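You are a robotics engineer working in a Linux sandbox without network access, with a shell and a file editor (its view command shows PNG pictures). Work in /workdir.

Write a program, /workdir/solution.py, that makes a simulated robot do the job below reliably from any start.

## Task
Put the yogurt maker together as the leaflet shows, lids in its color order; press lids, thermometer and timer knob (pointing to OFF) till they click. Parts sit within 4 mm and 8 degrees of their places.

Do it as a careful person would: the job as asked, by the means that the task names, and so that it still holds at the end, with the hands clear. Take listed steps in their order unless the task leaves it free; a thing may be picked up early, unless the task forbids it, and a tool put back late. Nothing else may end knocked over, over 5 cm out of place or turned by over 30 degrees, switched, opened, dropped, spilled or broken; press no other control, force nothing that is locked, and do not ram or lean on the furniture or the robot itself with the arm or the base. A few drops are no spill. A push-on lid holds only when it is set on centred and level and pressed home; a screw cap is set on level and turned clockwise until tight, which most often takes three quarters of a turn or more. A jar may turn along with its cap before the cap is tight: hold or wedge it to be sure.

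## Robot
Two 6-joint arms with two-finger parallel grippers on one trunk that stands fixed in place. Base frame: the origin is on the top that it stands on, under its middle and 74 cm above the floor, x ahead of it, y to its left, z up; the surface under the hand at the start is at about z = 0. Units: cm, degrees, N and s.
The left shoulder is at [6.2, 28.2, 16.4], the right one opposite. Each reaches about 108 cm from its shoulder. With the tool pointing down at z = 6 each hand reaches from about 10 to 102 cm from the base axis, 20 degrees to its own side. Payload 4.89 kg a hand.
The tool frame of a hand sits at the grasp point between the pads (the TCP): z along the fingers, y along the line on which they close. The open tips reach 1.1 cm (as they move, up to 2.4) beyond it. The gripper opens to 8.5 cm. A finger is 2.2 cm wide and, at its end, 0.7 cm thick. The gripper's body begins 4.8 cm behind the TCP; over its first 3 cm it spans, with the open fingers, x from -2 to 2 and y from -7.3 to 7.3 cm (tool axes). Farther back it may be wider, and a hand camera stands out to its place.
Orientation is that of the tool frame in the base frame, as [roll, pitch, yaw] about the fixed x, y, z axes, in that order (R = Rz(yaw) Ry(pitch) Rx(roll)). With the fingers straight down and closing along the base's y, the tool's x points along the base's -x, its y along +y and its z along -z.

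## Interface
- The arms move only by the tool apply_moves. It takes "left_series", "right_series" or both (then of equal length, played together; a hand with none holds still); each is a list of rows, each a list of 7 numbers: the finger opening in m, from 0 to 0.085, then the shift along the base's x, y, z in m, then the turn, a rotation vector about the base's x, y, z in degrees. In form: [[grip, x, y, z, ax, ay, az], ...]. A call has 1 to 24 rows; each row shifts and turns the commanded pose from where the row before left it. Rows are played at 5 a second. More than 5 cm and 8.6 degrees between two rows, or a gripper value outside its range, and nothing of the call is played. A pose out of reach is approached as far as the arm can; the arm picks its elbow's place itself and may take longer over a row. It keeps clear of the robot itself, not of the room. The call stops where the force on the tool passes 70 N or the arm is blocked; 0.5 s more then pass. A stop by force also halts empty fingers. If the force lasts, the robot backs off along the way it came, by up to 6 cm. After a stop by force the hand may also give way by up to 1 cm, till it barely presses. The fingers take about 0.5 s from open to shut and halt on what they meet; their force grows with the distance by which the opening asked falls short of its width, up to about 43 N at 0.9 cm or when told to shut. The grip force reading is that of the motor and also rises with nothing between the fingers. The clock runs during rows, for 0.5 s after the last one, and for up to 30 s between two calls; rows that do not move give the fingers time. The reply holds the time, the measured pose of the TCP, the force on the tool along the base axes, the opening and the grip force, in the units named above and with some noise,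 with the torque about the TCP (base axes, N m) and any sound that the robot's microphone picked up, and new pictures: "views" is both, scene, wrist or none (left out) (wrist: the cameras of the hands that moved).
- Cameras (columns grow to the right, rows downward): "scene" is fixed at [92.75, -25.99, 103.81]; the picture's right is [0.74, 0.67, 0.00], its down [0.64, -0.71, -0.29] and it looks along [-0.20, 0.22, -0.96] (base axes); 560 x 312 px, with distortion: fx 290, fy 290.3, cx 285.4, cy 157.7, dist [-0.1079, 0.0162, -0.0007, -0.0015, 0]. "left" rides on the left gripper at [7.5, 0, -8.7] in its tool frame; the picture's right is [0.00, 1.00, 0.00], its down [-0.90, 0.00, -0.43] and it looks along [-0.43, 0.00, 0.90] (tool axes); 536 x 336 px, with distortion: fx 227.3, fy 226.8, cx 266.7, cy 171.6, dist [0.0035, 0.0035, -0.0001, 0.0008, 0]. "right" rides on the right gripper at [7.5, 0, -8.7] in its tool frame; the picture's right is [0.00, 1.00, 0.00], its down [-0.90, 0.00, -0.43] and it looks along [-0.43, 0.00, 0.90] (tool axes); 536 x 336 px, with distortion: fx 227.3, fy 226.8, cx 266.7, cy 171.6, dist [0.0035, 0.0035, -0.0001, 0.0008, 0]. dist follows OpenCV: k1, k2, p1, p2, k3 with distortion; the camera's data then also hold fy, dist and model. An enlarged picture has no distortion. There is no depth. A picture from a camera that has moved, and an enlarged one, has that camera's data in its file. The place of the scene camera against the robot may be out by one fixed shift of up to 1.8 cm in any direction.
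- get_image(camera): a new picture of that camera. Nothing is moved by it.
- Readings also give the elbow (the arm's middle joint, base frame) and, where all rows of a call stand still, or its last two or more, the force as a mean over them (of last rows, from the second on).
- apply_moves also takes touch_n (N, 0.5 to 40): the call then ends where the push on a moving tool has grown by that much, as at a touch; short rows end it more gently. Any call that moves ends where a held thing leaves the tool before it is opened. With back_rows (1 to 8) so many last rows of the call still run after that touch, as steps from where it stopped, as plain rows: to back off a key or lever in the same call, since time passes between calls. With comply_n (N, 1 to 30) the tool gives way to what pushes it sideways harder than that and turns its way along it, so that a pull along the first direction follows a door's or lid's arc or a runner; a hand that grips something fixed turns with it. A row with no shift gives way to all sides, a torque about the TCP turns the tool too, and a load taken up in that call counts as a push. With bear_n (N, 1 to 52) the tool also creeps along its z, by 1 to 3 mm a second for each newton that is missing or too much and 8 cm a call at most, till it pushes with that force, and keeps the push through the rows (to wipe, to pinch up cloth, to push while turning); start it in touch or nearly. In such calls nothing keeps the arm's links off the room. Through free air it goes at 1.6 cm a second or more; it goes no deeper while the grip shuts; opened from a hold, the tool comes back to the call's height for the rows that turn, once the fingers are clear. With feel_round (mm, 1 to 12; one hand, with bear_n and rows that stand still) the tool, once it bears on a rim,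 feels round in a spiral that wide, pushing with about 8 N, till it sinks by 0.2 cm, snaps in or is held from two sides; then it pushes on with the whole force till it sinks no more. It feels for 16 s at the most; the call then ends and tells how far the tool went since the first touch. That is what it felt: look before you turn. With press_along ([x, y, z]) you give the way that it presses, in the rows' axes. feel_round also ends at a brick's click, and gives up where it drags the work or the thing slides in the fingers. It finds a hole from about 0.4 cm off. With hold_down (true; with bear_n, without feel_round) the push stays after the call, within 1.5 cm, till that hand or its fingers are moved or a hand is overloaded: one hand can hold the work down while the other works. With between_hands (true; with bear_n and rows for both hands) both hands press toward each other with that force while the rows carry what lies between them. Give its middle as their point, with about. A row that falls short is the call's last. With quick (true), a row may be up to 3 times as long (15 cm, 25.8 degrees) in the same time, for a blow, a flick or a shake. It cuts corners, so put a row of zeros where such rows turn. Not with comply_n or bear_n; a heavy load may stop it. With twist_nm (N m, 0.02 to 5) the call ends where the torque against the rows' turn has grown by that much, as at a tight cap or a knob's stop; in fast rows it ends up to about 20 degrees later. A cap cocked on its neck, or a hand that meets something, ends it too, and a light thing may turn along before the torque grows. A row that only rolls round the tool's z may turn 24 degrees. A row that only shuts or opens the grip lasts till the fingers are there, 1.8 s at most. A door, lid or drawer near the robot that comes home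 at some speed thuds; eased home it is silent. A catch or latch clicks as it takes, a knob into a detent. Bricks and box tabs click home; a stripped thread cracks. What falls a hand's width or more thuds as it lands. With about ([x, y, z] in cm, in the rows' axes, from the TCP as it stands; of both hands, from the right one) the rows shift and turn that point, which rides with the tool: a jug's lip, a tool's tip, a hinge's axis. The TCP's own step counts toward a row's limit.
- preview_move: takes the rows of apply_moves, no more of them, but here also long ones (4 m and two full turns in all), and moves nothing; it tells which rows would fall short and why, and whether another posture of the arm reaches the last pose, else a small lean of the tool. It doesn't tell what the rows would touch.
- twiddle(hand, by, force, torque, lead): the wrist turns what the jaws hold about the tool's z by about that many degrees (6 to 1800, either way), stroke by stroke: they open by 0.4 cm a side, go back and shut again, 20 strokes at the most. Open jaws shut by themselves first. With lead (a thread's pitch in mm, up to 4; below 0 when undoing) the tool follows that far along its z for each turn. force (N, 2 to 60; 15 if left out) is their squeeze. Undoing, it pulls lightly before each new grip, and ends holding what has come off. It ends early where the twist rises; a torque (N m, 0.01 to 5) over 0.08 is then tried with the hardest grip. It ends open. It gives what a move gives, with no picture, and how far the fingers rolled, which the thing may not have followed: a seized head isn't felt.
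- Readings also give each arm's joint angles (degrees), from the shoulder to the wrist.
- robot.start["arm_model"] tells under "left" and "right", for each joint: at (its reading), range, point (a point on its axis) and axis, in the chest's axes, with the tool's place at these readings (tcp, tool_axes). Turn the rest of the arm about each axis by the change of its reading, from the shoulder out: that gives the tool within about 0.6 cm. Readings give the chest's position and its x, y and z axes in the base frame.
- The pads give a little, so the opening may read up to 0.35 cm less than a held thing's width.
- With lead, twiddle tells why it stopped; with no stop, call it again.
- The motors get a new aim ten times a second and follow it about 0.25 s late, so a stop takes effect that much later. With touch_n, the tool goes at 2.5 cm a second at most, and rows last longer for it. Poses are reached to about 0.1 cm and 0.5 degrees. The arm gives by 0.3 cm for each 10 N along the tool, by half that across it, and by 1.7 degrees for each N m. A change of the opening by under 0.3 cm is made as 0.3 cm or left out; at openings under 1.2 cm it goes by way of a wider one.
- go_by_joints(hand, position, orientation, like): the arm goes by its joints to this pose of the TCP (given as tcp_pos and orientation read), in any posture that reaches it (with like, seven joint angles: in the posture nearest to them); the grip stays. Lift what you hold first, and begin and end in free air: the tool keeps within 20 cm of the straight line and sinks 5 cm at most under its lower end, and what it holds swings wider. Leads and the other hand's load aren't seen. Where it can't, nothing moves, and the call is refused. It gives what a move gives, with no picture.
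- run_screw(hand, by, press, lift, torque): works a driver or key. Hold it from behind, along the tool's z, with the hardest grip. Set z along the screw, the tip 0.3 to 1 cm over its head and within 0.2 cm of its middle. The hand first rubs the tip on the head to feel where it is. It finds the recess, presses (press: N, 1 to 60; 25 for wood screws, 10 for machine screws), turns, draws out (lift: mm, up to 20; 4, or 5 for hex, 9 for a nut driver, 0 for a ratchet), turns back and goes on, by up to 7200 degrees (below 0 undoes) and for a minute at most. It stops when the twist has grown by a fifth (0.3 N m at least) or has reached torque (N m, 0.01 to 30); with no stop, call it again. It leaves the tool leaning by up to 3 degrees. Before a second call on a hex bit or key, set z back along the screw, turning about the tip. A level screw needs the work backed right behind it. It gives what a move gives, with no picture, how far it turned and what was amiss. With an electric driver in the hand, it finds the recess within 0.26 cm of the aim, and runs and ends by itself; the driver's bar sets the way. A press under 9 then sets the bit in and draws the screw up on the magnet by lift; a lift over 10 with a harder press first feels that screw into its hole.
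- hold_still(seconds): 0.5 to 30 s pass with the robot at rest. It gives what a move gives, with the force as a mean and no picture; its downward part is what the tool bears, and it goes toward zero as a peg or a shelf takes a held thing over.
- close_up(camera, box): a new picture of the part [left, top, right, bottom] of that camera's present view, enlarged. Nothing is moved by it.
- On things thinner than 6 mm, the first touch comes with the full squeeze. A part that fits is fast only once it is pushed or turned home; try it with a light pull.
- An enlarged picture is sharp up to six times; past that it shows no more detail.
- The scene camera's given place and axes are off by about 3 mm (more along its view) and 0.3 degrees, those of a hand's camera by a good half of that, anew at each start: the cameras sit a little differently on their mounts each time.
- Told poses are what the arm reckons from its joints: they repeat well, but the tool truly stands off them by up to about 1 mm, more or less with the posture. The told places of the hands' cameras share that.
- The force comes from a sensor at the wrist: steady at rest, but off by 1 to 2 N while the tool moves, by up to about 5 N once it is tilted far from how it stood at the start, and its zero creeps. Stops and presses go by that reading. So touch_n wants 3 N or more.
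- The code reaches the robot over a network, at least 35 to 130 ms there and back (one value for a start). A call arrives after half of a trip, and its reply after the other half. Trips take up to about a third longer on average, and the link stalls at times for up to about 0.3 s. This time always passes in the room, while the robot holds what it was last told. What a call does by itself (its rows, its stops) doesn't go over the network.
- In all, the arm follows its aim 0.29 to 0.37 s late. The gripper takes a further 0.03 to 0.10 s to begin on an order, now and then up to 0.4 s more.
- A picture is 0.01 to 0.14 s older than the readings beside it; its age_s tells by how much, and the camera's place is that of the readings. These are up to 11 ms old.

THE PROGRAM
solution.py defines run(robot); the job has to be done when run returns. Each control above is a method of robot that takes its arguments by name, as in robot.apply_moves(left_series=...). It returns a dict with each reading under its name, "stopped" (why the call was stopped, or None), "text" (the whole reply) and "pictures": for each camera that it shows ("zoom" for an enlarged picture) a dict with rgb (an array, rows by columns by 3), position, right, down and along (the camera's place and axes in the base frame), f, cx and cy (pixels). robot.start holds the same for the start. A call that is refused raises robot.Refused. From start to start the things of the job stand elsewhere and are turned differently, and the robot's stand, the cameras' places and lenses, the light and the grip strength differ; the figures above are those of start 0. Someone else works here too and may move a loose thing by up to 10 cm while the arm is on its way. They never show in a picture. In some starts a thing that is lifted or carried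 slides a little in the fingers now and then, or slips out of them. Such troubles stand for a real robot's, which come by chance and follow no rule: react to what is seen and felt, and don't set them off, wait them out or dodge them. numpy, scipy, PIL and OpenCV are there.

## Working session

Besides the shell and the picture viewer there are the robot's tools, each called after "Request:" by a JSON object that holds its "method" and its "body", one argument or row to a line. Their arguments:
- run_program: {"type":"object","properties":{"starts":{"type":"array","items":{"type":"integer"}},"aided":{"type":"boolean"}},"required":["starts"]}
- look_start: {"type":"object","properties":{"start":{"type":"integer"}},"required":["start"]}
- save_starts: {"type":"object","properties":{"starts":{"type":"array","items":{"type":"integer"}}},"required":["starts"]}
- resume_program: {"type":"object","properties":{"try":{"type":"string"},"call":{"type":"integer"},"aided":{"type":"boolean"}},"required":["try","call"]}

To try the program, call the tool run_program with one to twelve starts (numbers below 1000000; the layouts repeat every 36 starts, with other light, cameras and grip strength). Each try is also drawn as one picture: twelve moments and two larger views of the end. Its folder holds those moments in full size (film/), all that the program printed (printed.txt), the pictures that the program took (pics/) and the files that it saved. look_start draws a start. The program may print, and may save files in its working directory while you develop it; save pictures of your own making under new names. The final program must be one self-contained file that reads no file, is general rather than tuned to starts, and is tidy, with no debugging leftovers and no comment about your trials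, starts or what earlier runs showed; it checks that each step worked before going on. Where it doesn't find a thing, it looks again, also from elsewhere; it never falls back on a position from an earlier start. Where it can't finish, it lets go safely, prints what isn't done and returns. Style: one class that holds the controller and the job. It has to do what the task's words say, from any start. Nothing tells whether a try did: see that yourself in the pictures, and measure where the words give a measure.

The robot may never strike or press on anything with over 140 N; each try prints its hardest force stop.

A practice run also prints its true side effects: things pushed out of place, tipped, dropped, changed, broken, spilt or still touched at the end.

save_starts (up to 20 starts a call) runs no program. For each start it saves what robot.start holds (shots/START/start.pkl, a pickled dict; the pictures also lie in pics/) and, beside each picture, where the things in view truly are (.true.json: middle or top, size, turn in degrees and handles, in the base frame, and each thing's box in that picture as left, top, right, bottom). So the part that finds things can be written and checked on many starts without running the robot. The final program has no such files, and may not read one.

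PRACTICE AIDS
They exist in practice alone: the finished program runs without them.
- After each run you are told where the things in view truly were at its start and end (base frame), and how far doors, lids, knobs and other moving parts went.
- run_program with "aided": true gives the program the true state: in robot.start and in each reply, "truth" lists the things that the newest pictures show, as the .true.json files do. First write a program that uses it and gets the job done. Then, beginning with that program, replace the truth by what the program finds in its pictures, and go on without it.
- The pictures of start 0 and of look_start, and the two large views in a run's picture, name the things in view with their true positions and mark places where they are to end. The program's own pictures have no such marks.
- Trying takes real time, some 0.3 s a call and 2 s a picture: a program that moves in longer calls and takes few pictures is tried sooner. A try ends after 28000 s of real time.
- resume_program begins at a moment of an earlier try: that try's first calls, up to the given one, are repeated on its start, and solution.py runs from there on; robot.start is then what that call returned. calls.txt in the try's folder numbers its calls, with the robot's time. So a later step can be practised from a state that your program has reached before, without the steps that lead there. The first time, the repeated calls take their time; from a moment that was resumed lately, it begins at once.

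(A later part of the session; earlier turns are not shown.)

```bash
cd /workdir && cat src/10_head.py src/20_move.py
```

```text
"""Puts the yogurt maker together: knob, rack, jars, lids, cover, thermometer.

The hand cameras find each part by its known outline. A held part is measured in
the fingers and its seat is measured below it before the part is set down.
Lengths are in cm, angles in degrees, poses are 4 x 4 matrices.
"""
from itertools import cycle, product
from types import SimpleNamespace

import cv2
import numpy as np
from scipy.ndimage import gaussian_filter1d
from scipy.optimize import least_squares
from scipy.spatial.transform import Rotation

UP = np.array([0.0, 0.0, 1.0])
SIDE = {"left": 1, "right": -1}
OTHER = {"left": "right", "right": "left"}
ARM_AXIS = np.array([6.2, 42.0])

# The base's frame has its origin under the middle of the well, with x to the
# right and y to the back for someone who faces the panel.
TRAY_Z, WELL_Z, PANEL_Z, LEDGE_Z, RIM_Z = 0.5, 2.2, 4.0, 5.0, 5.7
SHAFT = (7.45, -10.8)
LABELS = {"red": (-11.0, -6.65), "yellow": (-6.42, -2.07), "blue": (-1.83, 2.53)}
PANEL_EDGES = [((a + 0.3, -10.9, b - 0.3, -10.9), (0, 1), colour) for colour, (a, b) in LABELS.items()] + [
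    ((-11, -12.1, -11, -11.2), (-1, 0), "red"), ((2.53, -12.1, 2.53, -11.2), (1, 0), "blue"),
    ((-11, -9.1, 11, -9.1), (0, 1), "dark"), ((3, -12.41, 11, -12.41), (0, -1), "dark"),
    ((-11.4, -10.8, -11.4, -9.3), (-1, 0), "dark"), ((11.4, -12.2, 11.4, -9.3), (1, 0), "dark")]
LIDS = {colour + " lid": colour for colour in LABELS}
HOLES = [(x, y) for x in (-7.2, 0.0, 7.2) for y in (3.9, -3.9)]
PIN_R, SHAFT_H = 0.2, 0.9
HOLE_R, PLATE_H, PLATE_T, POST_H = 2.54, 2.21, 0.28, 4.6
KNOB_R, KNOB_H = 1.37, 1.75
JAR_R, JAR_H, MOUTH_R, LIP_R, HOLLOW_R, BOTTOM_T = 2.4, 6.8, 2.063, 0.093, 2.1, 0.41
LID_R, LID_H, LID_SINK = 2.63, 1.24, 0.9
COVER_H, HANDLE_R, HANDLE_H = 5.55, 1.44, 7.65
GROMMET_X, GROMMET_R, GROMMET_H = 7.2, 0.88, 6.0
HEAD_R, HEAD_H, STEM_R, STEM_L, NEEDLE_AT = 1.7, 1.26, 0.16, 3.75, 166.0
HOLDER_R, HOLDER_H, BORE_R = 0.8, 4.3, 0.255

# Width between the pads, opening, and heights of the finger tips and of the part's top.
GRASP = {"knob": (2.7, 4.2, 0.55, KNOB_H), "rack": (2.7, 5.4, 1.1, PLATE_H),
         "jar": (4.8, 6.3, JAR_H - 3.0, JAR_H), "cover": (2.9, 5.0, COVER_H + 0.45, HANDLE_H),
         "thermometer": (3.4, 5.0, -1.1, 0.0), **dict.fromkeys(LIDS, (5.3, 6.6, 0.25, LID_H))}
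STOCK = {"right": {"rack": 1, "jar": 6, "knob": 1},
         "left": {"cover": 1, **dict.fromkeys(LIDS, 2), "thermometer": 1, "holder": 1}}
# How far a part overlaps what it goes onto.
ENTRY = {"knob": SHAFT_H, "rack": RIM_Z - WELL_Z, "jar": PLATE_H, "cover": RIM_Z - LEDGE_Z, "thermometer": STEM_L,
         **dict.fromkeys(LIDS, 1.0)}
# How far above its seat a part may come to rest, where that is not 0.5.
SLACK = {"cover": 0.25, "thermometer": 2.9}
# The parts that have a socket, and how far below their seat that is.
SOCKET = {"knob": ("shaft", 0.0), "thermometer": ("grommet", HEAD_H)}
ROUND, LARGE, SNAPS = ("jar", *LIDS), ("rack", "cover"), ("knob", "thermometer", *LIDS)
# How far the turn of a part is searched about a guess.
SPIN = {"base": 2, "rack": 2, "cover": 2, "knob": 10, "thermometer": 8}
# Parts that can be stood up again: the radius that they lie on, and the places on
# their axes where they may be held, with their widths there.
TIPPED = {"jar": (JAR_R, [(3.7, 2 * JAR_R), (1.3, 2 * JAR_R), (5.6, 2 * JAR_R - 0.15)]),
          "thermometer": (HEAD_R, [(-0.6, 2 * HEAD_R), (-0.2, 2 * HEAD_R), (-2.8, 2 * STEM_R), (-3.6, 2 * STEM_R)])}
# The tilts at which they come to rest, flat or leaning on something, with the heights of their origins.
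RESTS = {"jar": ((90, JAR_R), (66, 1.6), (27, 0.6)), "thermometer": ((90, HEAD_R), (68, 2.05), (145, 0.5), (180, 0.0))}
# Their headings when a leaning hand takes them: its wrist is then away from the leaflet and high above the table.
LAID = {"jar": -70, "thermometer": 90}
# The share of an outline that has to be found: as a rule, of clear glass, amid the rack's edges, and beyond doubt.
MATCH, FAINT, DISTINCT, SURE = 0.48, 0.4, 0.53, 0.77
# From where a tray is surveyed: how far ahead of its middle, how far to either side, and how far turned.
VANTAGES = (-6, 4, 0), (2, 8, 25), (-2, 4, -15)
# How far beyond a seat the hand stops to see it past its load.
LOOKOUT = 3.5
STILL, WRIST_RANGE = [0.0] * 6, 165.0

# What is more inside an edge than outside it, as weights of red, green, blue.
TINT = {"any": (0, 0, 0), "light": (0.33, 0.34, 0.33),
        "dark": (-0.33, -0.34, -0.33), "green": (-1, 1, 0), "red": (0.7, -0.7, 0),
        "yellow": (0.4, 0.4, -0.8), "blue": (-0.5, -0.5, 1)}


def turn(axis, angle):
    return Rotation.from_euler(axis, angle, degrees=True).as_matrix()


def frame(position=(0, 0, 0), rotation=None, yaw=0.0):
    pose = np.eye(4)
    pose[:3, :3] = turn("z", yaw) if rotation is None else rotation
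    pose[:3, 3] = position
    return pose


def carry(pose, points):
    return np.asarray(points, float) @ pose[:3, :3].T + pose[:3, 3]


def heading(vector):
    return float(np.degrees(np.arctan2(vector[1], vector[0])))


def wrap(angle):
    return (angle + 180.0) % 360.0 - 180.0


def tilt(pose):
    return float(np.degrees(np.arccos(np.clip(pose[2, 2], -1, 1))))


def tipped(pose):
    return tilt(pose) > 35


def unrolled(pose):
    """A pose, turned about its own z till its y is level."""
    return frame(pose[:3, 3], turn("z", heading(pose[:3, 2])) @ turn("y", tilt(pose)))


def apart(a, b):
    """The level distance between two poses."""
    return float(np.linalg.norm(a[:2, 3] - b[:2, 3]))


def ramp(x, low, high):
    return np.clip((x - low) / (high - low), 0, 1)


def downward(yaw):
    """The tool's rotation with the fingers straight down; at 0 the camera is on the robot's side."""
    return turn("z", yaw) @ np.diag([-1.0, 1.0, -1.0])


def leaning(yaw, lean):
    """The tool's rotation with the wrist leant away from the camera's side."""
    return turn("z", yaw) @ turn("y", lean) @ downward(0)


def tip_reach(gap):
    """How far the finger tips stand beyond the TCP at an opening."""
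    return float(np.interp(gap, [0, 3, 5, 6.5, 8.5], [2.42, 2.36, 2.1, 1.77, 1.08]))


def lifted(pose, height):
    return frame((0, 0, height)) @ pose


def backed(tool, distance):
    return tool @ frame((0, 0, -distance))


def nudged(pose, step, axes, pivot):
    """A pose after a step of shift and turn, given in some axes, about a pivot."""
    spin = Rotation.from_rotvec(axes @ step[3:], degrees=True).as_matrix()
    return frame(pivot + axes @ step[:3] - spin @ pivot, spin) @ pose


def inverse(pose):
    return np.linalg.inv(pose)


class YogurtMakerJob:
    """Controller and job. A step that fails raises RuntimeError and is tried again."""

    def __init__(self, robot):
        self.robot, self.reply, self.hand = robot, robot.start, "right"
        self.grip = {hand: 8.5 for hand in SIDE}
        self.mount = {hand: np.eye(4) for hand in SIDE}
        self.lens = {hand: self.make_view(hand, robot.start["pictures"][hand], self.tool(hand), 8.5) for hand in SIDE}
        self.base = SimpleNamespace(kind="base", pose=frame((57, 0, 0)))
        self.loose, self.fitted, self.emptied = [], [], {hand: [] for hand in SIDE}
        self.vantages = {hand: cycle(VANTAGES) for hand in SIDE}
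        self.load, self.snapped, self.snags, self.bare = None, False, [], []

    @staticmethod
    def need(condition, trouble):
        if not condition:
            raise RuntimeError(trouble)

    # ---------------------------------------------------------------- moving

    def tool(self, hand=None):
        hand = hand or self.hand
        return frame(self.reply[hand + "_tcp_pos"], turn("xyz", self.reply[hand + "_orientation"]))

    def gap(self):
        return self.reply[self.hand + "_finger_gap"]

    def force(self):
        return self.reply[self.hand + "_wrist_force"][2]

    def play(self, steps, **options):
        """Plays steps of shift (cm) and turn; tells why they stopped, if they did."""
        rows = [[self.grip[self.hand] / 100, *(float(x) / 100 for x in step[:3]), *map(float, step[3:])]
                for step in steps]
        for first in range(0, len(rows), 24):
            self.reply = self.robot.apply_moves(**{self.hand + "_series": rows[first:first + 24]}, **options)
            self.snapped |= any(line.startswith("heard") and ("snap" in line or "click" in line)
                                for line in self.reply["text"].splitlines())
            if self.load and self.gap() < max(self.load.width - 0.6, 0.4 * self.load.width):
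                kind, self.load = self.load.part.kind, None
                raise RuntimeError(f"the {kind} slipped out of the fingers")
            if self.reply["stopped"]:
                break
        return self.reply["stopped"]

    def yaw(self, pose):
        """The yaw of a tool pose, within the turn that the working hand's wrist can make."""
        middle = -15 * SIDE[self.hand]
        return wrap(heading(pose[:3, 1]) - 90 - middle) + middle

    def strain(self, pose):
        """By how much the wrist would have to turn past its range for a tool pose."""
        ahead, inward = pose[0, 3] - ARM_AXIS[0], ARM_AXIS[1] - SIDE[self.hand] * pose[1, 3]
        swing = np.degrees(np.arctan2(inward, ahead) - np.arcsin(min(1, 13.3 / np.hypot(ahead, inward))))
        return max(0.0, abs(swing + SIDE[self.hand] * self.yaw(pose)) - WRIST_RANGE)

    def steps(self, start, end, pace):
        """A straight way between two poses that keeps the wrist within its range."""
        yaw, shift = self.yaw(start), end[:3, 3] - start[:3, 3]
        spin = self.yaw(end) - yaw
        first = turn("z", -yaw) @ start[:3, :3]
        lean = Rotation.from_matrix(turn("z", -yaw - spin) @ end[:3, :3] @ first.T).as_rotvec(degrees=True)
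        count = int(max(np.linalg.norm(shift) / pace, np.hypot(spin, np.linalg.norm(lean)) / 8)) + 1
        way = [Rotation.from_euler("z", yaw + t * spin, degrees=True) * Rotation.from_rotvec(t * lean, degrees=True)
               for t in np.linspace(0, 1, count + 1)]
        return [[*shift / count, *(b * a.inv()).as_rotvec(degrees=True)] for a, b in zip(way, way[1:])]

    def go(self, *poses, pace=4.0):
        """Moves through free air by way of some poses."""
        steps = []
        for start, end in zip((self.tool(), *poses), poses):
            steps += self.steps(start, end, pace) + [STILL] * 2
        stopped = self.play(steps[:-1])
        self.need(not stopped, f"the arm was stopped: {stopped}")
        self.need(np.linalg.norm(self.tool()[:3, 3] - poses[-1][:3, 3]) < 1.0, "a pose is out of reach")

    def feel(self, goal, force=4.0, pace=0.3):
        """Moves to a pose unless something is touched on the way; tells how much of the way is left."""
        way = goal[:3, 3] - self.tool()[:3, 3]
        self.play(self.steps(self.tool(), goal, pace), touch_n=force)
        return float((goal[:3, 3] - self.tool()[:3, 3]) @ way / max(np.linalg.norm(way), 1e-6))

    def settle(self, goal):
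        """Takes out the error that a move has left; the joints make no turns of under half a degree."""
        for _ in range(5):
            step = np.sum(self.steps(self.tool(), goal, 4.0), 0)
            step[3:] *= np.abs(step[3:]) > 0.28
            if np.linalg.norm(step[:3] * (1, 1, 0.4)) < 0.05 and not step[3:].any():
                break
            count = int(max(np.linalg.norm(step[:3]), np.linalg.norm(step[3:]) / 4)) + 1
            self.play([step / count] * count + [STILL])

    def above(self, tool):
        """A tool pose, raised if need be till the fingers and their load clear all parts."""
        lowest = tool[2, 3] - 3.0
        if self.load:
            lowest = min(lowest, carry(tool @ self.load.held, self.hull(self.load.part.kind))[:, 2].min())
        top = self.obstacles(self.load and self.load.part)[:, 2].max()
        return lifted(tool, max(0.0, max(top, TRAY_Z + JAR_H) + 2.0 - lowest))

    def travel(self, goal):
        """Goes to a pose: up, across above everything, and down by feel."""
        self.go(self.above(self.tool()), self.above(goal))
        if self.tool()[2, 3] > goal[2, 3] + 0.3:
            self.need(self.feel(goal, 5.0, 0.45) < 0.3, "something is in the hand's way")

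    def fingers(self, opening):
        self.grip[self.hand] = float(np.clip(opening, 0, 8.5))
        self.play([STILL] * 3)

    def park(self):
        self.travel(frame((48, 42 * SIDE[self.hand], 36), downward(0)))

    def use(self, hand):
        """Makes a hand the working one, with the other out of its way."""
        if hand != self.hand:
            self.park()
            self.hand = hand
```

```bash
cd /workdir && cat src/45_find.py
```

```text
    def look(self, at=None, span=0.0):
        """A picture of the working hand's camera, if wanted enlarged to a span (cm) about a point."""
        hand, lens, zoom = self.hand, self.lens[self.hand], 1.0
        if at is not None:
            camera = self.tool() @ inverse(lens.tool) @ lens.told
            size = np.array(lens.free.shape[::-1], float)
            zoom = min(size[1] * np.linalg.norm(at - camera[:3, 3]) / (span * lens.focal[1]), 4.0)
        if zoom > 1.15:
            half = size / (2 * zoom)
            middle = np.clip(self.project(lens, np.asarray(at), camera), half, size - half)
            box = np.round([*(middle - half), *(middle + half)]).astype(int).tolist()
            picture = self.robot.close_up(camera=hand, box=box)["pictures"]["zoom"]
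        else:
            picture = self.robot.get_image(camera=hand)["pictures"][hand]
        return self.make_view(hand, picture, self.tool(), self.gap())

    def close_look(self, kind, pose):
        down, span = {"thermometer": (1.5, 9), "jar": (2, 10), "knob": (0, 5)}.get(kind, (0, 7.5))
        return self.look(carry(pose, (0, 0, GRASP[kind][3] - down)), 30 if kind in LARGE else span)

    def look_round(self, point, span):
        """Pictures of a point from three sides, with the hand above it."""
        views = []
        for yaw in (-110, 0, 110):
            self.travel(self.above(frame(point + 14 * UP, downward(yaw))))
            views.append(self.look(point, span))
        return views

    # ---------------------------------------------------------------- finding

    @staticmethod
    def stances(kind, z=TRAY_Z):
        """The ways in which a part may stand on a surface; the thermometer stands in its holder."""
        span, step = {"base": (360, 3), "rack": (180, 3), "cover": (360, 2.5), "knob": (360, 12)}.get(kind, (1, 1))
        z += (HOLDER_H + HEAD_H - 0.1) * (kind == "thermometer")
        return [frame((0, 0, z), yaw=yaw) for yaw in np.arange(0, span, step)]

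    def tumbles(self, kind):
        """The ways in which a part may stand or lie on its tray."""
        return self.stances(kind) + [
            frame((0, 0, TRAY_Z + height), turn("z", yaw) @ turn("y", lean))
            for lean, height in RESTS.get(kind, ())
            for yaw in np.arange(0, 360, {27: 15, 145: 15, 180: 360}.get(lean, 7.5))]

    def by_needle(self, view, pose):
        """A thermometer's pose, turned about its stem as the red needle in a picture tells."""
        rings = np.stack([self.ring(radius, 0.05, count=120)[0] for radius in (0.45, 0.6, 0.75)])
        rgb = self.sample(view.rgb, self.project(view, carry(pose, rings))) + 8
        redness = gaussian_filter1d(np.log(rgb[..., 0] / rgb[..., 1]).mean(0), 1.5, mode="wrap")
        return pose @ frame(yaw=3 * (np.argmax(redness) + 0.5) - NEEDLE_AT)

    def examine(self, views, kind, guess, reach=0.5, rise=0.0):
        """Fits a resting part near a guess, up to a reach (cm) off it and a rise above or below it."""
        if tipped(guess):
            axes = turn("z", heading(guess[:3, 2]))
            return self.refine(views, kind, guess, (reach, reach, rise, 0, 12 * rise, 8), axes)
        if kind == "thermometer":
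            fit = self.refine(views, kind, guess, (reach, reach, rise, 0, 0, 0))
            for spin in (13, 8):
                fit = self.refine(views, "dial", self.by_needle(views[0], fit.pose), (reach, reach, rise, 0, 0, spin))
            return fit
        lean = 25 * rise * (kind not in LARGE)
        return self.refine(views, kind, guess, (reach, reach, rise, lean, lean, SPIN.get(kind, 0)))

    def explain(self, views, kind, guess):
        """Fits a part near a guess; as one that rests on something else only where that fits clearly better."""
        level = self.examine(views, kind, guess)
        raised = self.examine(views, kind, level.pose, 1.2, 0.8)
        return raised if raised.match > level.match + 0.1 else level

    @staticmethod
    def fits(kind, fit):
        return fit.match > (FAINT if kind == "jar" and tipped(fit.pose) else MATCH)

    def measure(self, view, kind, guess, reach=0.5):
        """The pose of a part that rests near a guess."""
        fit = self.examine([view], kind, guess, reach)
        self.need(self.fits(kind, fit) and fit.seen > 0.1, f"the {kind} is not where it was")
        return fit.pose

    def find_base(self):
        """Finds the base, and on its known shape how each hand's camera sits on its mount."""
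        for shift in (0, 8, -8):
            views = []
            for self.hand in ("left", "right"):
                self.travel(frame((52 + shift, (30 - abs(shift)) * SIDE[self.hand], 36), downward(0)))
                views.append(self.look())
            score, self.base.pose = self.search(views, "base", self.stances("base", 0.0), (57, 0), 24)[0]
            if score > 0.3 and all(self.calibrate(far) for far in views):
                return
        raise RuntimeError("the base is not in sight")

    def calibrate(self, far):
        self.use(far.hand)
        near = []
        for yaw in (0, 110, -110):
            self.travel(frame((*self.base.pose[:2, 3], 21), downward(yaw)))
            near.append(self.look())
        start = self.search(near, "base", self.stances("base", 0.0), self.base.pose[:2, 3], 11)[0][1]
        fit = self.refine(near + [far], "base", start, (1, 1, 0, 0, 0, 3), mount=True)
        self.base.pose, self.mount[far.hand] = fit.pose, fit.mount
        return fit.match > 0.7

    def check_base(self, yaw=0.0):
        """Measures the base anew from above, by its cover once that is on; what is fitted has moved along."""
        mark = next((part for part in self.fitted if part.kind == "cover"), self.base)
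        self.travel(self.above(frame(mark.pose[:3, 3] + 18 * UP, downward(yaw))))
        view, kind, place = self.look(), mark.kind, mark.pose[:3, 3]
        guesses = mark.pose, self.search([view], kind, self.stances(kind, place[2]), place, 12)[0][1]
        best = max((self.examine([view], kind, guess) for guess in guesses), key=lambda fit: fit.match)
        self.need(best.match > MATCH, f"the {kind} is not where it was")
        change = best.pose @ inverse(mark.pose)
        for thing in (self.base, *self.fitted):
            thing.pose = change @ thing.pose

    def survey(self):
        """Lists the parts that lie loose on the working hand's side of the base, each time from other places."""
        hand = self.hand
        centre = self.base.pose[:2, 3] + (4, 30 * SIDE[hand])
        views, (ahead, aside, swing) = [], next(self.vantages[hand])
        for way in (-1, 1):
            self.travel(frame((centre[0] + ahead, centre[1] - aside * way, 32), downward(90 * way + swing)))
            self.fingers(8.5)
            views.append(self.look())
            for thing in (self.base, *self.fitted):
                self.hide(views[-1], carry(thing.pose, self.hull(thing.kind)))
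        placed = [part for part in self.loose if part.hand == hand and apart(part.pose, self.base.pose) < 14]
        self.loose = [part for part in self.loose if part.hand != hand]

        def missing(kind):
            return STOCK[hand][kind] - sum(part.kind == kind for part in self.loose + self.fitted)

        def note(part):
            self.loose.append(part)
            for view in views:
                self.hide(view, carry(part.pose, self.hull(part.kind)))

        for kind in STOCK[hand]:
            if kind != "thermometer":
                for score, pose in self.search(views, kind, self.stances(kind), centre, 22, missing(kind)):
                    if score > (0.35 if kind == "holder" else 0.6):
                        note(SimpleNamespace(kind=kind, pose=pose, hand=hand))
        for part in placed:
            if missing(part.kind) and self.sight(part):
                note(part)
        for kind in STOCK[hand]:
            if missing(kind) and kind != "holder":
                poses = [pose for _, pose in self.search(views, kind, self.tumbles(kind), centre, 22, 8, 5.0)]
                if kind != "thermometer":
                    fits = sorted((self.explain(views, kind, pose) for pose in poses), key=lambda fit: -fit.match)
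                    poses = [fit.pose for fit in fits if fit.match > FAINT]
                for part in (SimpleNamespace(kind=kind, pose=pose, hand=hand) for pose in poses[:4]):
                    if missing(kind) and self.sight(part):
                        note(part)
        if hand == "right" and self.bare and missing("jar"):
            self.search_base(missing("jar"))

    def look_at_base(self):
        self.fingers(8.5)
        return self.look_round(self.base.pose[:3, 3] + RIM_Z * UP, 30)

    def search_base(self, count):
        """Lists jars that have fallen on the base: it has paled there since it was seen without jars."""
        views, place, steps = self.look_at_base(), lifted(frame(self.base.pose[:3, 3]), RIM_Z), np.arange(-24, 24, 0.15)
        for view in views:
            for jar in (part for part in self.loose + self.fitted if part.kind == "jar"):
                self.hide(view, carry(jar.pose, self.hull("jar")))
        marks = [self.paled(view, before, place, steps) for view, before in zip(views, self.bare)]
        heat = cv2.GaussianBlur(np.mean(marks, 0), (0, 0), 12)
        for _ in range(count + 2):
            _, peak, _, cell = cv2.minMaxLoc(heat)
            cv2.circle(heat, cell, 33, 0, -1)
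            middle = carry(place, (*steps[list(cell)], 0.7))
            part = SimpleNamespace(kind="jar", pose=self.jar_about(middle, 0, 90), hand=self.hand)
            if count and peak > 0.1 and self.sight(part):
                self.loose.append(part)
                count -= 1

    @staticmethod
    def jar_about(middle, yaw, lean):
        return frame(middle, turn("z", yaw) @ turn("y", lean)) @ frame(-JAR_H / 2 * UP)

    def puzzle_out(self, part, guess):
        """The best fit of a part near a guess, however it rests, to pictures from three sides; None if none fits."""
        kind, middle = part.kind, self.middle(part.kind, guess)
        views = self.look_round(middle - UP, 30 if kind in LARGE else 18)
        fallen = kind == "jar" and self.over_base(kind, guess)
        stances = self.tumbles(kind) + [frame(guess[2, 3] * UP, guess[:3, :3])]
        stances += [frame(z * UP) for z in (WELL_Z, WELL_Z + PLATE_H, RIM_Z) if fallen]
        found = self.search(views, kind, stances, middle, 10 if kind in LARGE else 6, 6, 1.0)
        guesses = [pose for score, pose in found if score > 0.33 and self.vacant(part, pose)][:4]
        fits = [self.explain(views, kind, pose) for pose in guesses + [guess] * (kind == "jar")]
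        if fallen:
            for z, lean in product((6.3, 7.5), (56, 90, 41, 73, 107, 124, 26, 141)):
                if not any(fit.match > DISTINCT + 0.08 and self.vacant(part, fit.pose) for fit in fits):
                    poses = [self.jar_about((*middle[:2], z), yaw, lean) for yaw in range(0, 360, 15)]
                    fits += [self.examine(views, kind, pose, 1.2, 0.8) for pose in poses]
        fits = [fit for fit in fits if fit.match > DISTINCT or not fallen]
        return max((fit for fit in fits if self.vacant(part, fit.pose)), key=lambda fit: fit.match, default=None)

    def sight(self, part, yaw=0.0):
        """Measures a loose part from above, in doubt from three sides; tells whether it is there."""
        kind, guess, fit = part.kind, part.pose, None
        if kind != "thermometer" and tilt(guess) < 3:
            top = carry(guess, GRASP[kind][3] * UP)
            height, span, reach = (14, 30, 10) if kind in LARGE else (9, 14, 3.5)
            self.travel(self.above(frame(top + height * UP, downward(yaw))))
            views = [self.look(top, span)]
            fit = self.examine(views, kind, self.search(views, kind, self.stances(kind, guess[2, 3]), top, reach)[0][1])
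            guess = fit.pose if fit.match > MATCH else guess
        if fit is None or fit.match < SURE:
            fit = self.puzzle_out(part, guess)
        if fit is None or not self.fits(kind, fit) or not self.vacant(part, fit.pose):
            return False
        part.pose = fit.pose
        return True

    # ---------------------------------------------------------------- room

    def bulk(self, kind):
        """Points on the upper edges of a part."""
        if kind == "base":
            curves = [self.oblong(-12, 12, -8.5, 8.5, RIM_Z, 0.5), self.oblong(-11.6, 11.6, -8.1, 8.1, RIM_Z, 0.5),
                      self.oblong(-11.5, 11.5, -12.7, -10.5, PANEL_Z, 0.5)]
        elif kind == "rack":
            curves = [self.oblong(-10.6, 10.6, -7.1, 7.1, PLATE_H, 0.5)]
            curves += [self.ring(0.7, POST_H, (x, 0), 8) for x in (-3.6, 3.6)]
        elif kind == "cover":
            curves = [self.oblong(-11.4, 11.4, -7.9, 7.9, COVER_H, 0.5), self.ring(HANDLE_R, HANDLE_H)]
        elif kind == "thermometer":
            curves = [self.ring(HEAD_R, 0), self.ring(HEAD_R, -HEAD_H), self.line(-UP, -5.2 * UP, UP, 0.4)]
        elif kind == "jar":
            curves = [self.ring(JAR_R, z) for z in np.linspace(0, JAR_H, 6)]
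        else:
            curves = [self.ring(*{"knob": (KNOB_R, KNOB_H), "holder": (HOLDER_R, HOLDER_H)}.get(kind, (LID_R, LID_H)))]
        return np.concatenate([curve[0] for curve in curves])

    def hull(self, kind):
        """Points that enclose a part."""
        top = self.bulk(kind)
        return top if kind in TIPPED else np.concatenate([top, top * (1.03, 1.03, 0)])

    def middle(self, kind, pose):
        return carry(pose, self.hull(kind).mean(0))

    def over_base(self, kind, pose):
        x, y, _ = self.middle(kind, inverse(self.base.pose) @ pose)
        return abs(x) < 13 and -13.5 < y < 9.5

    def vacant(self, part, pose):
        """Whether a part can have a pose: not where another of its kind is, nor lying within the base."""
        kind, middle = part.kind, self.middle(part.kind, pose)
        twins = (other.pose for other in self.loose + self.fitted if other.kind == kind and other is not part)
        return (all(np.linalg.norm(self.middle(kind, twin) - middle) > 3 for twin in twins)
                and not (tipped(pose) and self.over_base(kind, pose) and middle[2] < LEDGE_Z))

    def obstacles(self, but=None):
        things = [thing for thing in [self.base] + self.loose + self.fitted if thing is not but]
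        return np.concatenate([carry(thing.pose, self.bulk(thing.kind)) for thing in things] + self.snags)

    @staticmethod
    def clearance(tool, opening, points):
        """The least distance of the gripper from some points, on its way to a pose along its own axis."""
        x, y, z = carry(inverse(tool), points).T
        half, tip = opening / 2, tip_reach(opening - 1.3)
        boxes = ((-1.1, 1.1, half + 0.8, tip), (-1.1, 1.1, half + 1.3, tip - 1), (-2, 2, half + 3.2, tip - 4),
                 (-2, 2, 7.3, -4.8), (-4.2, 4.2, 4.2, -7.8), (3, 10.5, 3, -6.5))
        least = 9.0
        for x0, x1, side, front in boxes:
            outside = np.stack([np.maximum(x0 - x, x - x1), np.abs(y) - side, z - front])
            least = min(least, np.min(np.linalg.norm(np.maximum(outside, 0), axis=0) + np.minimum(outside.max(0), 0)))
        return float(least)

    def merit(self, tool, opening, points):
        """How good a tool pose is: room counts most, then an easy wrist."""
        room = min(self.clearance(tool, opening, points), carry(tool, (10.5, 0, -6.5))[2] - 1.5)
        return min(room, 0.3) * 4 + min(room, 1.2) - abs(self.yaw(tool)) / 400 - self.strain(tool)
```

```bash
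cd /workdir && cat src/40_sight.py
```

```text
    # ---------------------------------------------------------------- seeing

    def make_view(self, hand, picture, tool, gap):
        """A picture with its camera, the tool's pose and a mask of what the fingers leave free."""
        axes = np.stack([picture["right"], picture["down"], picture["along"]], 1)
        view = SimpleNamespace(
            hand=hand, rgb=np.asarray(picture["rgb"], np.float32), tool=tool, gap=gap,
            told=frame(picture["position"], Rotation.from_matrix(axes).as_matrix()),
            focal=np.array([picture["f"], picture.get("fy", picture["f"])]),
            centre=np.array([picture["cx"], picture["cy"]]), dist=picture.get("dist"))
        view.pose = view.told @ self.mount[hand]
        view.free = np.zeros(view.rgb.shape[:2], np.uint8)
        view.free[2:-2, 2:-2] = 1
        tip, half = tip_reach(gap), gap / 2
        for side in (-1, 1):
            for x, y0, y1, z0, z1 in ((1.2, half - 0.1, half + 0.85, tip - 4, tip + 0.1),
                                      (1.0, half, half + 1.35, tip - 4, tip - 0.8),
                                      (1.8, half - 0.1, half + 3.4, -5.2, tip - 3.9), (1.8, 0, 8, -7, -5)):
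                self.hide(view, carry(tool, [(a, side * b, c) for a in (-x, x) for b in (y0, y1) for c in (z0, z1)]))
        return view

    def hide(self, view, points):
        """Marks the picture as not to be trusted within the hull of some points."""
        pixels = np.clip(self.project(view, points), -4000, 4000).astype(np.int32)
        cv2.fillConvexPoly(view.free, cv2.convexHull(pixels), 0)

    @staticmethod
    def project(view, points, pose=None):
        pose = view.pose if pose is None else pose
        local = (points - pose[:3, 3]) @ pose[:3, :3]
        flat = local[..., :2] / np.maximum(local[..., 2:], 0.5)
        if view.dist is not None:
            k1, k2, p1, p2 = view.dist[:4]
            x, y = np.clip(flat[..., 0], -3, 3), np.clip(flat[..., 1], -3, 3)
            r2 = x * x + y * y
            gain = 1 + k1 * r2 + k2 * r2 * r2
            flat = np.stack([x * gain + 2 * p1 * x * y + p2 * (r2 + 2 * x * x),
                             y * gain + 2 * p2 * x * y + p1 * (r2 + 2 * y * y)], -1)
        return flat * view.focal + view.centre

    @staticmethod
    def sample(image, pixels):
        pixels = np.asarray(pixels, np.float32)
        flat = pixels.reshape(len(pixels), -1, 2)
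        values = cv2.remap(image, flat[..., 0], flat[..., 1], cv2.INTER_LINEAR, borderMode=cv2.BORDER_REPLICATE)
        return values.reshape(pixels.shape[:-1] + image.shape[2:])

    def plan_view(self, view, place, xs, ys):
        """The picture laid out on the x-y plane of a pose, and where it can be trusted."""
        points = carry(place, np.stack([*np.meshgrid(xs, ys), np.zeros((len(ys), len(xs)))], -1))
        pixels = self.project(view, points)
        ratio = view.focal[0] * (xs[1] - xs[0]) / abs((view.pose[:3, 3] - place[:3, 3]) @ place[:3, 2])
        rgb = cv2.GaussianBlur(view.rgb, (0, 0), 0.4 * ratio) if ratio > 1.5 else view.rgb
        return self.sample(rgb, pixels), self.sample(view.free, pixels).astype(np.float32)

    @staticmethod
    def cue(name, rgb, cell):
        """How much each cell of a plan view shows a colour or a kind of mark, from 0 to 1."""
        log = np.log(cv2.GaussianBlur(rgb, (0, 0), 0.6) + 8)
        a, b, level = log[..., 0] - log[..., 1], log[..., 2] - log[..., 1], log.mean(2)
        if name == "green":
            return ramp(-a - b, 0.06, 0.13) * ramp(b - a, -0.3, -0.18)
        if name == "red":
            return ramp(a + b, 0.06, 0.18) * ramp(a, 0.1, 0.2)
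        if name == "blue":
            return ramp(b - a, 0.13, 0.24)
        if name == "yellow":
            return ramp(a - b, 0.15, 0.28) * ramp(-0.5 * b - a, -0.02, 0.04)
        if name == "busy":
            return ramp(np.sqrt(np.abs(cv2.cornerMinEigenVal(level, int(1.6 / cell)))), 0.0, 0.055)
        if name == "glass":
            grey = np.clip(60 * level - 90, 0, 255).astype(np.uint8)
            return ramp(level - (cv2.medianBlur(grey, 2 * int(5.5 / cell) + 1) / np.float32(60) + 1.5), 0.02, 0.12)
        if name in ("cos", "sin"):
            gx, gy = cv2.Sobel(log, -1, 1, 0) / 8, cv2.Sobel(log, -1, 0, 1) / 8
            power = (gx * gx + gy * gy).mean(2) + 0.018 ** 2
            field = (gx * gx - gy * gy if name == "cos" else 2 * gx * gy).mean(2) / power
            return cv2.GaussianBlur(field, (0, 0), 0.7)
        width, operation, low, high = {"line": (0.8, cv2.MORPH_TOPHAT, 0.04, 0.16),
                                       "spot": (1.0, cv2.MORPH_BLACKHAT, 0.15, 0.5),
                                       "hole": (6.5, cv2.MORPH_BLACKHAT, 0.1, 0.3),
                                       "dark": (4.6, cv2.MORPH_BLACKHAT, 0.25, 0.55)}[name]
        size = 2 * int(round(width / cell / 2)) + 1
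        kernel = cv2.getStructuringElement(cv2.MORPH_ELLIPSE if size < 15 else cv2.MORPH_RECT, (size, size))
        return ramp(cv2.morphologyEx(level, operation, kernel), low, high)

    def search(self, views, kind, stances, centre, reach, count=1, spacing=2.0):
        """The best matches of a part about a centre, as (score, pose); stances give height and rotation."""
        cell, rim = (0.25, 20) if kind in ("base", "rack") else (0.125, 9 if kind in ("cover", "jar") else 6)
        inner, pad = int(reach / cell), int(rim / cell)
        size, steps = 2 * inner + 1, np.arange(-inner - pad, inner + pad + 1) * cell
        plans, layers = {}, {}

        def layer(k, level, name):
            if (k, level) not in plans:
                plans[k, level] = self.plan_view(views[k], frame((*centre[:2], level * 0.2)), steps, steps)
            if (k, level, name) not in layers:
                rgb, free = plans[k, level]
                values = self.cue(name, rgb, cell)
                if name in ("cos", "sin"):
                    layers[k, level, name] = values * cv2.erode(free, np.ones((5, 5)))
                else:
                    layers[k, level, name] = (2 * values - 1) * free
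            return layers[k, level, name]

        def add(total, k, point, name, weight):
            column, row = np.round(point[:2] / cell).astype(int) + pad
            window = layer(k, int(round(point[2] / 0.2)), name)[row:row + size, column:column + size]
            total += np.float32(weight) * window

        best, which = np.full((size, size), -9, np.float32), np.zeros((size, size), int)
        for index, stance in enumerate(stances):
            total, groups = np.zeros((size, size), np.float32), self.patches(kind, tipped(stance))
            for k, view in enumerate(views):
                for points, name, sign in groups:
                    for point in carry(stance, points):
                        add(total, k, point, name, sign / len(points))
                eye = view.pose[:3, 3] - (*centre[:2], 0)
                points, tangents = self.outline(kind, carry(inverse(stance), eye), fine=tipped(stance))[:2]
                pick = np.linspace(0, len(points) - 1, 40 if cell < 0.2 else 70).astype(int)
                for point, tangent in zip(carry(stance, points[pick]), tangents[pick] @ stance[:3, :3].T):
                    flat = tangent[:2] - tangent[2] * (eye - point)[:2] / (eye - point)[2]
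                    angle = 2 * np.arctan2(flat[1], flat[0])
                    add(total, k, point, "cos", -np.cos(angle) / len(pick))
                    add(total, k, point, "sin", -np.sin(angle) / len(pick))
            total /= len(views) * (len(groups) + 1)
            which[total > best] = index
            best = np.maximum(best, total)
        found = []
        for _ in range(count):
            row, column = np.unravel_index(np.argmax(best), best.shape)
            shift = (centre[0] + (column - inner) * cell, centre[1] + (row - inner) * cell, 0)
            found.append((float(best[row, column]), frame(shift) @ stances[which[row, column]]))
            cv2.circle(best, (int(column), int(row)), int(spacing / cell), -9, -1)
        return found

    def paled(self, view, before, place, steps):
        """A plan view of where a picture is paler than an earlier one (over 0) or has kept its colour (under 0)."""
        (now, free), (old, was_free) = (self.plan_view(v, place, steps, steps) for v in (view, before))
        now, old = (np.log(cv2.GaussianBlur(rgb, (0, 0), 1.0) + 8) for rgb in (now, old))
        trusted, near = free * was_free > 0, np.ones((3, 3))
        old -= np.median(old[old.min(2) >= np.percentile(old.min(2), 90)], 0)
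        now -= np.median((now - old)[trusted], 0)
        colour = cv2.erode(np.ptp(old, axis=2), near)
        loss = np.maximum(colour - np.ptp(now, axis=2), 0.35 * (now.min(2) - cv2.dilate(old.min(2), near)))
        pale = ramp(loss, 0.015, 0.05)
        return (pale - 0.3 * (1 - pale) * ramp(colour, 0.03, 0.1)) * trusted

    def trace(self, view, kind, pose, reach):
        """Looks for the part's edges in a picture, within a reach (cm) of where a pose puts them."""
        points, tangents, outs, tints = self.outline(kind, carry(inverse(pose), view.pose[:3, 3]))
        pixels = self.project(view, carry(pose, points))
        along = self.project(view, carry(pose, points + 0.01 * tangents)) - pixels
        outward = self.project(view, carry(pose, points + 0.01 * outs)) - pixels
        along /= np.linalg.norm(along, axis=1, keepdims=True) + 1e-9
        across = along[:, ::-1] * (1, -1)
        across *= np.where(np.sum(across * outward, 1, keepdims=True) < 0, -1, 1)
        scale = view.focal[0] / np.linalg.norm(carry(pose, points.mean(0)) - view.pose[:3, 3])
        span = max(reach * scale, 1.5)
        offsets = np.arange(-int(2 * span + 6), int(2 * span + 6) + 1) * 0.5
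        grid = (pixels[:, None, None] + offsets[None, :, None, None] * across[:, None, None]
                + np.array([-1.2, 0, 1.2])[None, None, :, None] * along[:, None, None])
        profiles = self.sample(view.rgb, grid).mean(2)
        free = cv2.erode(self.sample(view.free, grid[:, :, 1]), np.ones((1, 5))) > 0
        if kind in LIDS:
            coloured = tints == LIDS[kind]
            profiles[coloured] *= 130 / (profiles[coloured].mean(2, keepdims=True) + 15)
        slope = -2 * gaussian_filter1d(profiles, 1.8, 1, order=1)
        response = np.where((tints == "any")[:, None], np.sqrt(np.mean(slope ** 2, 2)),
                            np.einsum("nsc,nc->ns", slope, np.array([TINT[t] for t in tints], np.float32)))
        response = np.maximum(response, 0)
        peak = np.zeros_like(free)
        peak[:, 1:-1] = (response[:, 1:-1] > response[:, :-2]) & (response[:, 1:-1] >= response[:, 2:])
        peak &= free & (np.abs(offsets) <= span)
        merit = np.sqrt(response) * peak * np.exp(-0.7 * (offsets / span) ** 2)
        rows, k = np.arange(len(points)), np.clip(np.argmax(merit, 1), 1, len(offsets) - 2)
        before, top, after = (response[rows, k + d] for d in (-1, 0, 1))
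        offset = offsets[k] + 0.25 * (after - before) / np.maximum(2 * top - before - after, 1e-6)
        seen = free[:, np.abs(offsets) <= 1].all(1)
        trust = ramp(top, 1.0, 3.5) * (merit[rows, k] > 0) * seen
        offset = np.where(trust > 0, offset, 0)
        return SimpleNamespace(points=points, pixels=pixels, across=across, offset=offset, trust=trust, seen=seen,
                               scale=scale, support=peak * ramp(response, 0.7, 12.0) ** 0.5)

    def vote(self, views, kind, pose, freedom, axes):
        """The pose, within some freedom of a given one, whose edges find the most support in some pictures."""
        points = self.outline(kind, carry(inverse(pose), views[0].pose[:3, 3]))[0]
        size = np.linalg.norm(points - points.mean(0), axis=1).max()
        loose = np.array(freedom) > 0
        trials = np.random.default_rng(0).uniform(-1, 1, (min(20000, 300 * 3 ** loose.sum()), 6)).astype(np.float32)
        for share in (1.0, 0.3):
            limit, pivot = share * np.array(freedom), carry(pose, points.mean(0))
            probes = [nudged(pose, 0.1 * step, axes, pivot) for step in np.diag(limit)]
            score = -0.01 * share * len(views) * (trials ** 2 @ loose)
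            for view in views:
                t = self.trace(view, kind, pose, np.linalg.norm(limit[:3]) + size * np.radians(limit[3:].max()))
                moved = np.array([self.project(view, carry(probe, t.points)) for probe in probes])
                slopes = np.sum((moved - t.pixels) * t.across, 2).astype(np.float32) / 0.1
                blur = max(1.5, 2.4 * np.mean(np.linalg.norm(slopes, axis=0)) / len(trials) ** (1 / loose.sum()))
                support = np.minimum(gaussian_filter1d(t.support, blur, 1) * blur * 2.5, 1)
                width = support.shape[1]
                columns = np.clip(np.rint(2 * trials @ slopes).astype(int) + width // 2, 0, width - 1)
                score += support[np.arange(len(support)), columns].mean(1)
            pose = nudged(pose, limit * trials[np.argmax(score)], axes, pivot)
        return pose

    def refine(self, views, kind, start, freedom, axes=np.eye(3), mount=False):
        """Fits a part's pose to its edges in some pictures, and on request the camera's mount too.

        freedom limits the shift along and the turn about each of the axes. The result holds the
        pose, the share of the outline that is in view and the share of that which was found.
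        """
        spread = np.array([*freedom, *[0.17 * mount] * 6], float)
        loose = spread > 0
        if not mount:
            start = self.vote(views, kind, start, freedom, axes)
        pivot = carry(start, self.outline(kind, carry(inverse(start), views[0].pose[:3, 3]))[0].mean(0))

        def unpack(x):
            full = np.zeros(12)
            full[loose] = x * spread[loose]
            return nudged(start, full[:6], axes, pivot), nudged(np.eye(4), full[6:], np.eye(3), np.zeros(3))

        def misfit(x):
            pose, camera = unpack(x)
            errors = []
            for view, t in zip(views, traces):
                pixels = self.project(view, carry(pose, t.points), view.told @ camera if mount else None)
                error = (np.sum((pixels - t.pixels) * t.across, 1) - t.offset) / (0.25 * reach * t.scale + 0.15)
                errors.append(t.trust * np.sign(error) * np.sqrt(np.log1p(error * error)))
            return np.concatenate(errors + [0.5 * x])

        x = np.zeros(loose.sum())
        for reach in (0.8, 0.8, 0.5, 0.5, 0.3, 0.15, 0.1, 0) if mount else (0.09, 0.09, 0):
            pose, camera = unpack(x)
            if mount:
                for view in views:
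                    view.pose = view.told @ camera
            traces = [self.trace(view, kind, pose, reach or 0.1) for view in views]
            if reach:
                x = least_squares(misfit, x, method="lm", xtol=1e-4, ftol=1e-5, max_nfev=300).x
        seen = np.concatenate([t.seen for t in traces])
        hits = np.concatenate([t.trust * (np.abs(t.offset) < max(1.0, 0.05 * t.scale)) for t in traces])
        return SimpleNamespace(pose=pose, mount=camera, seen=seen.mean(), match=hits.sum() / max(seen.sum(), 1))
```

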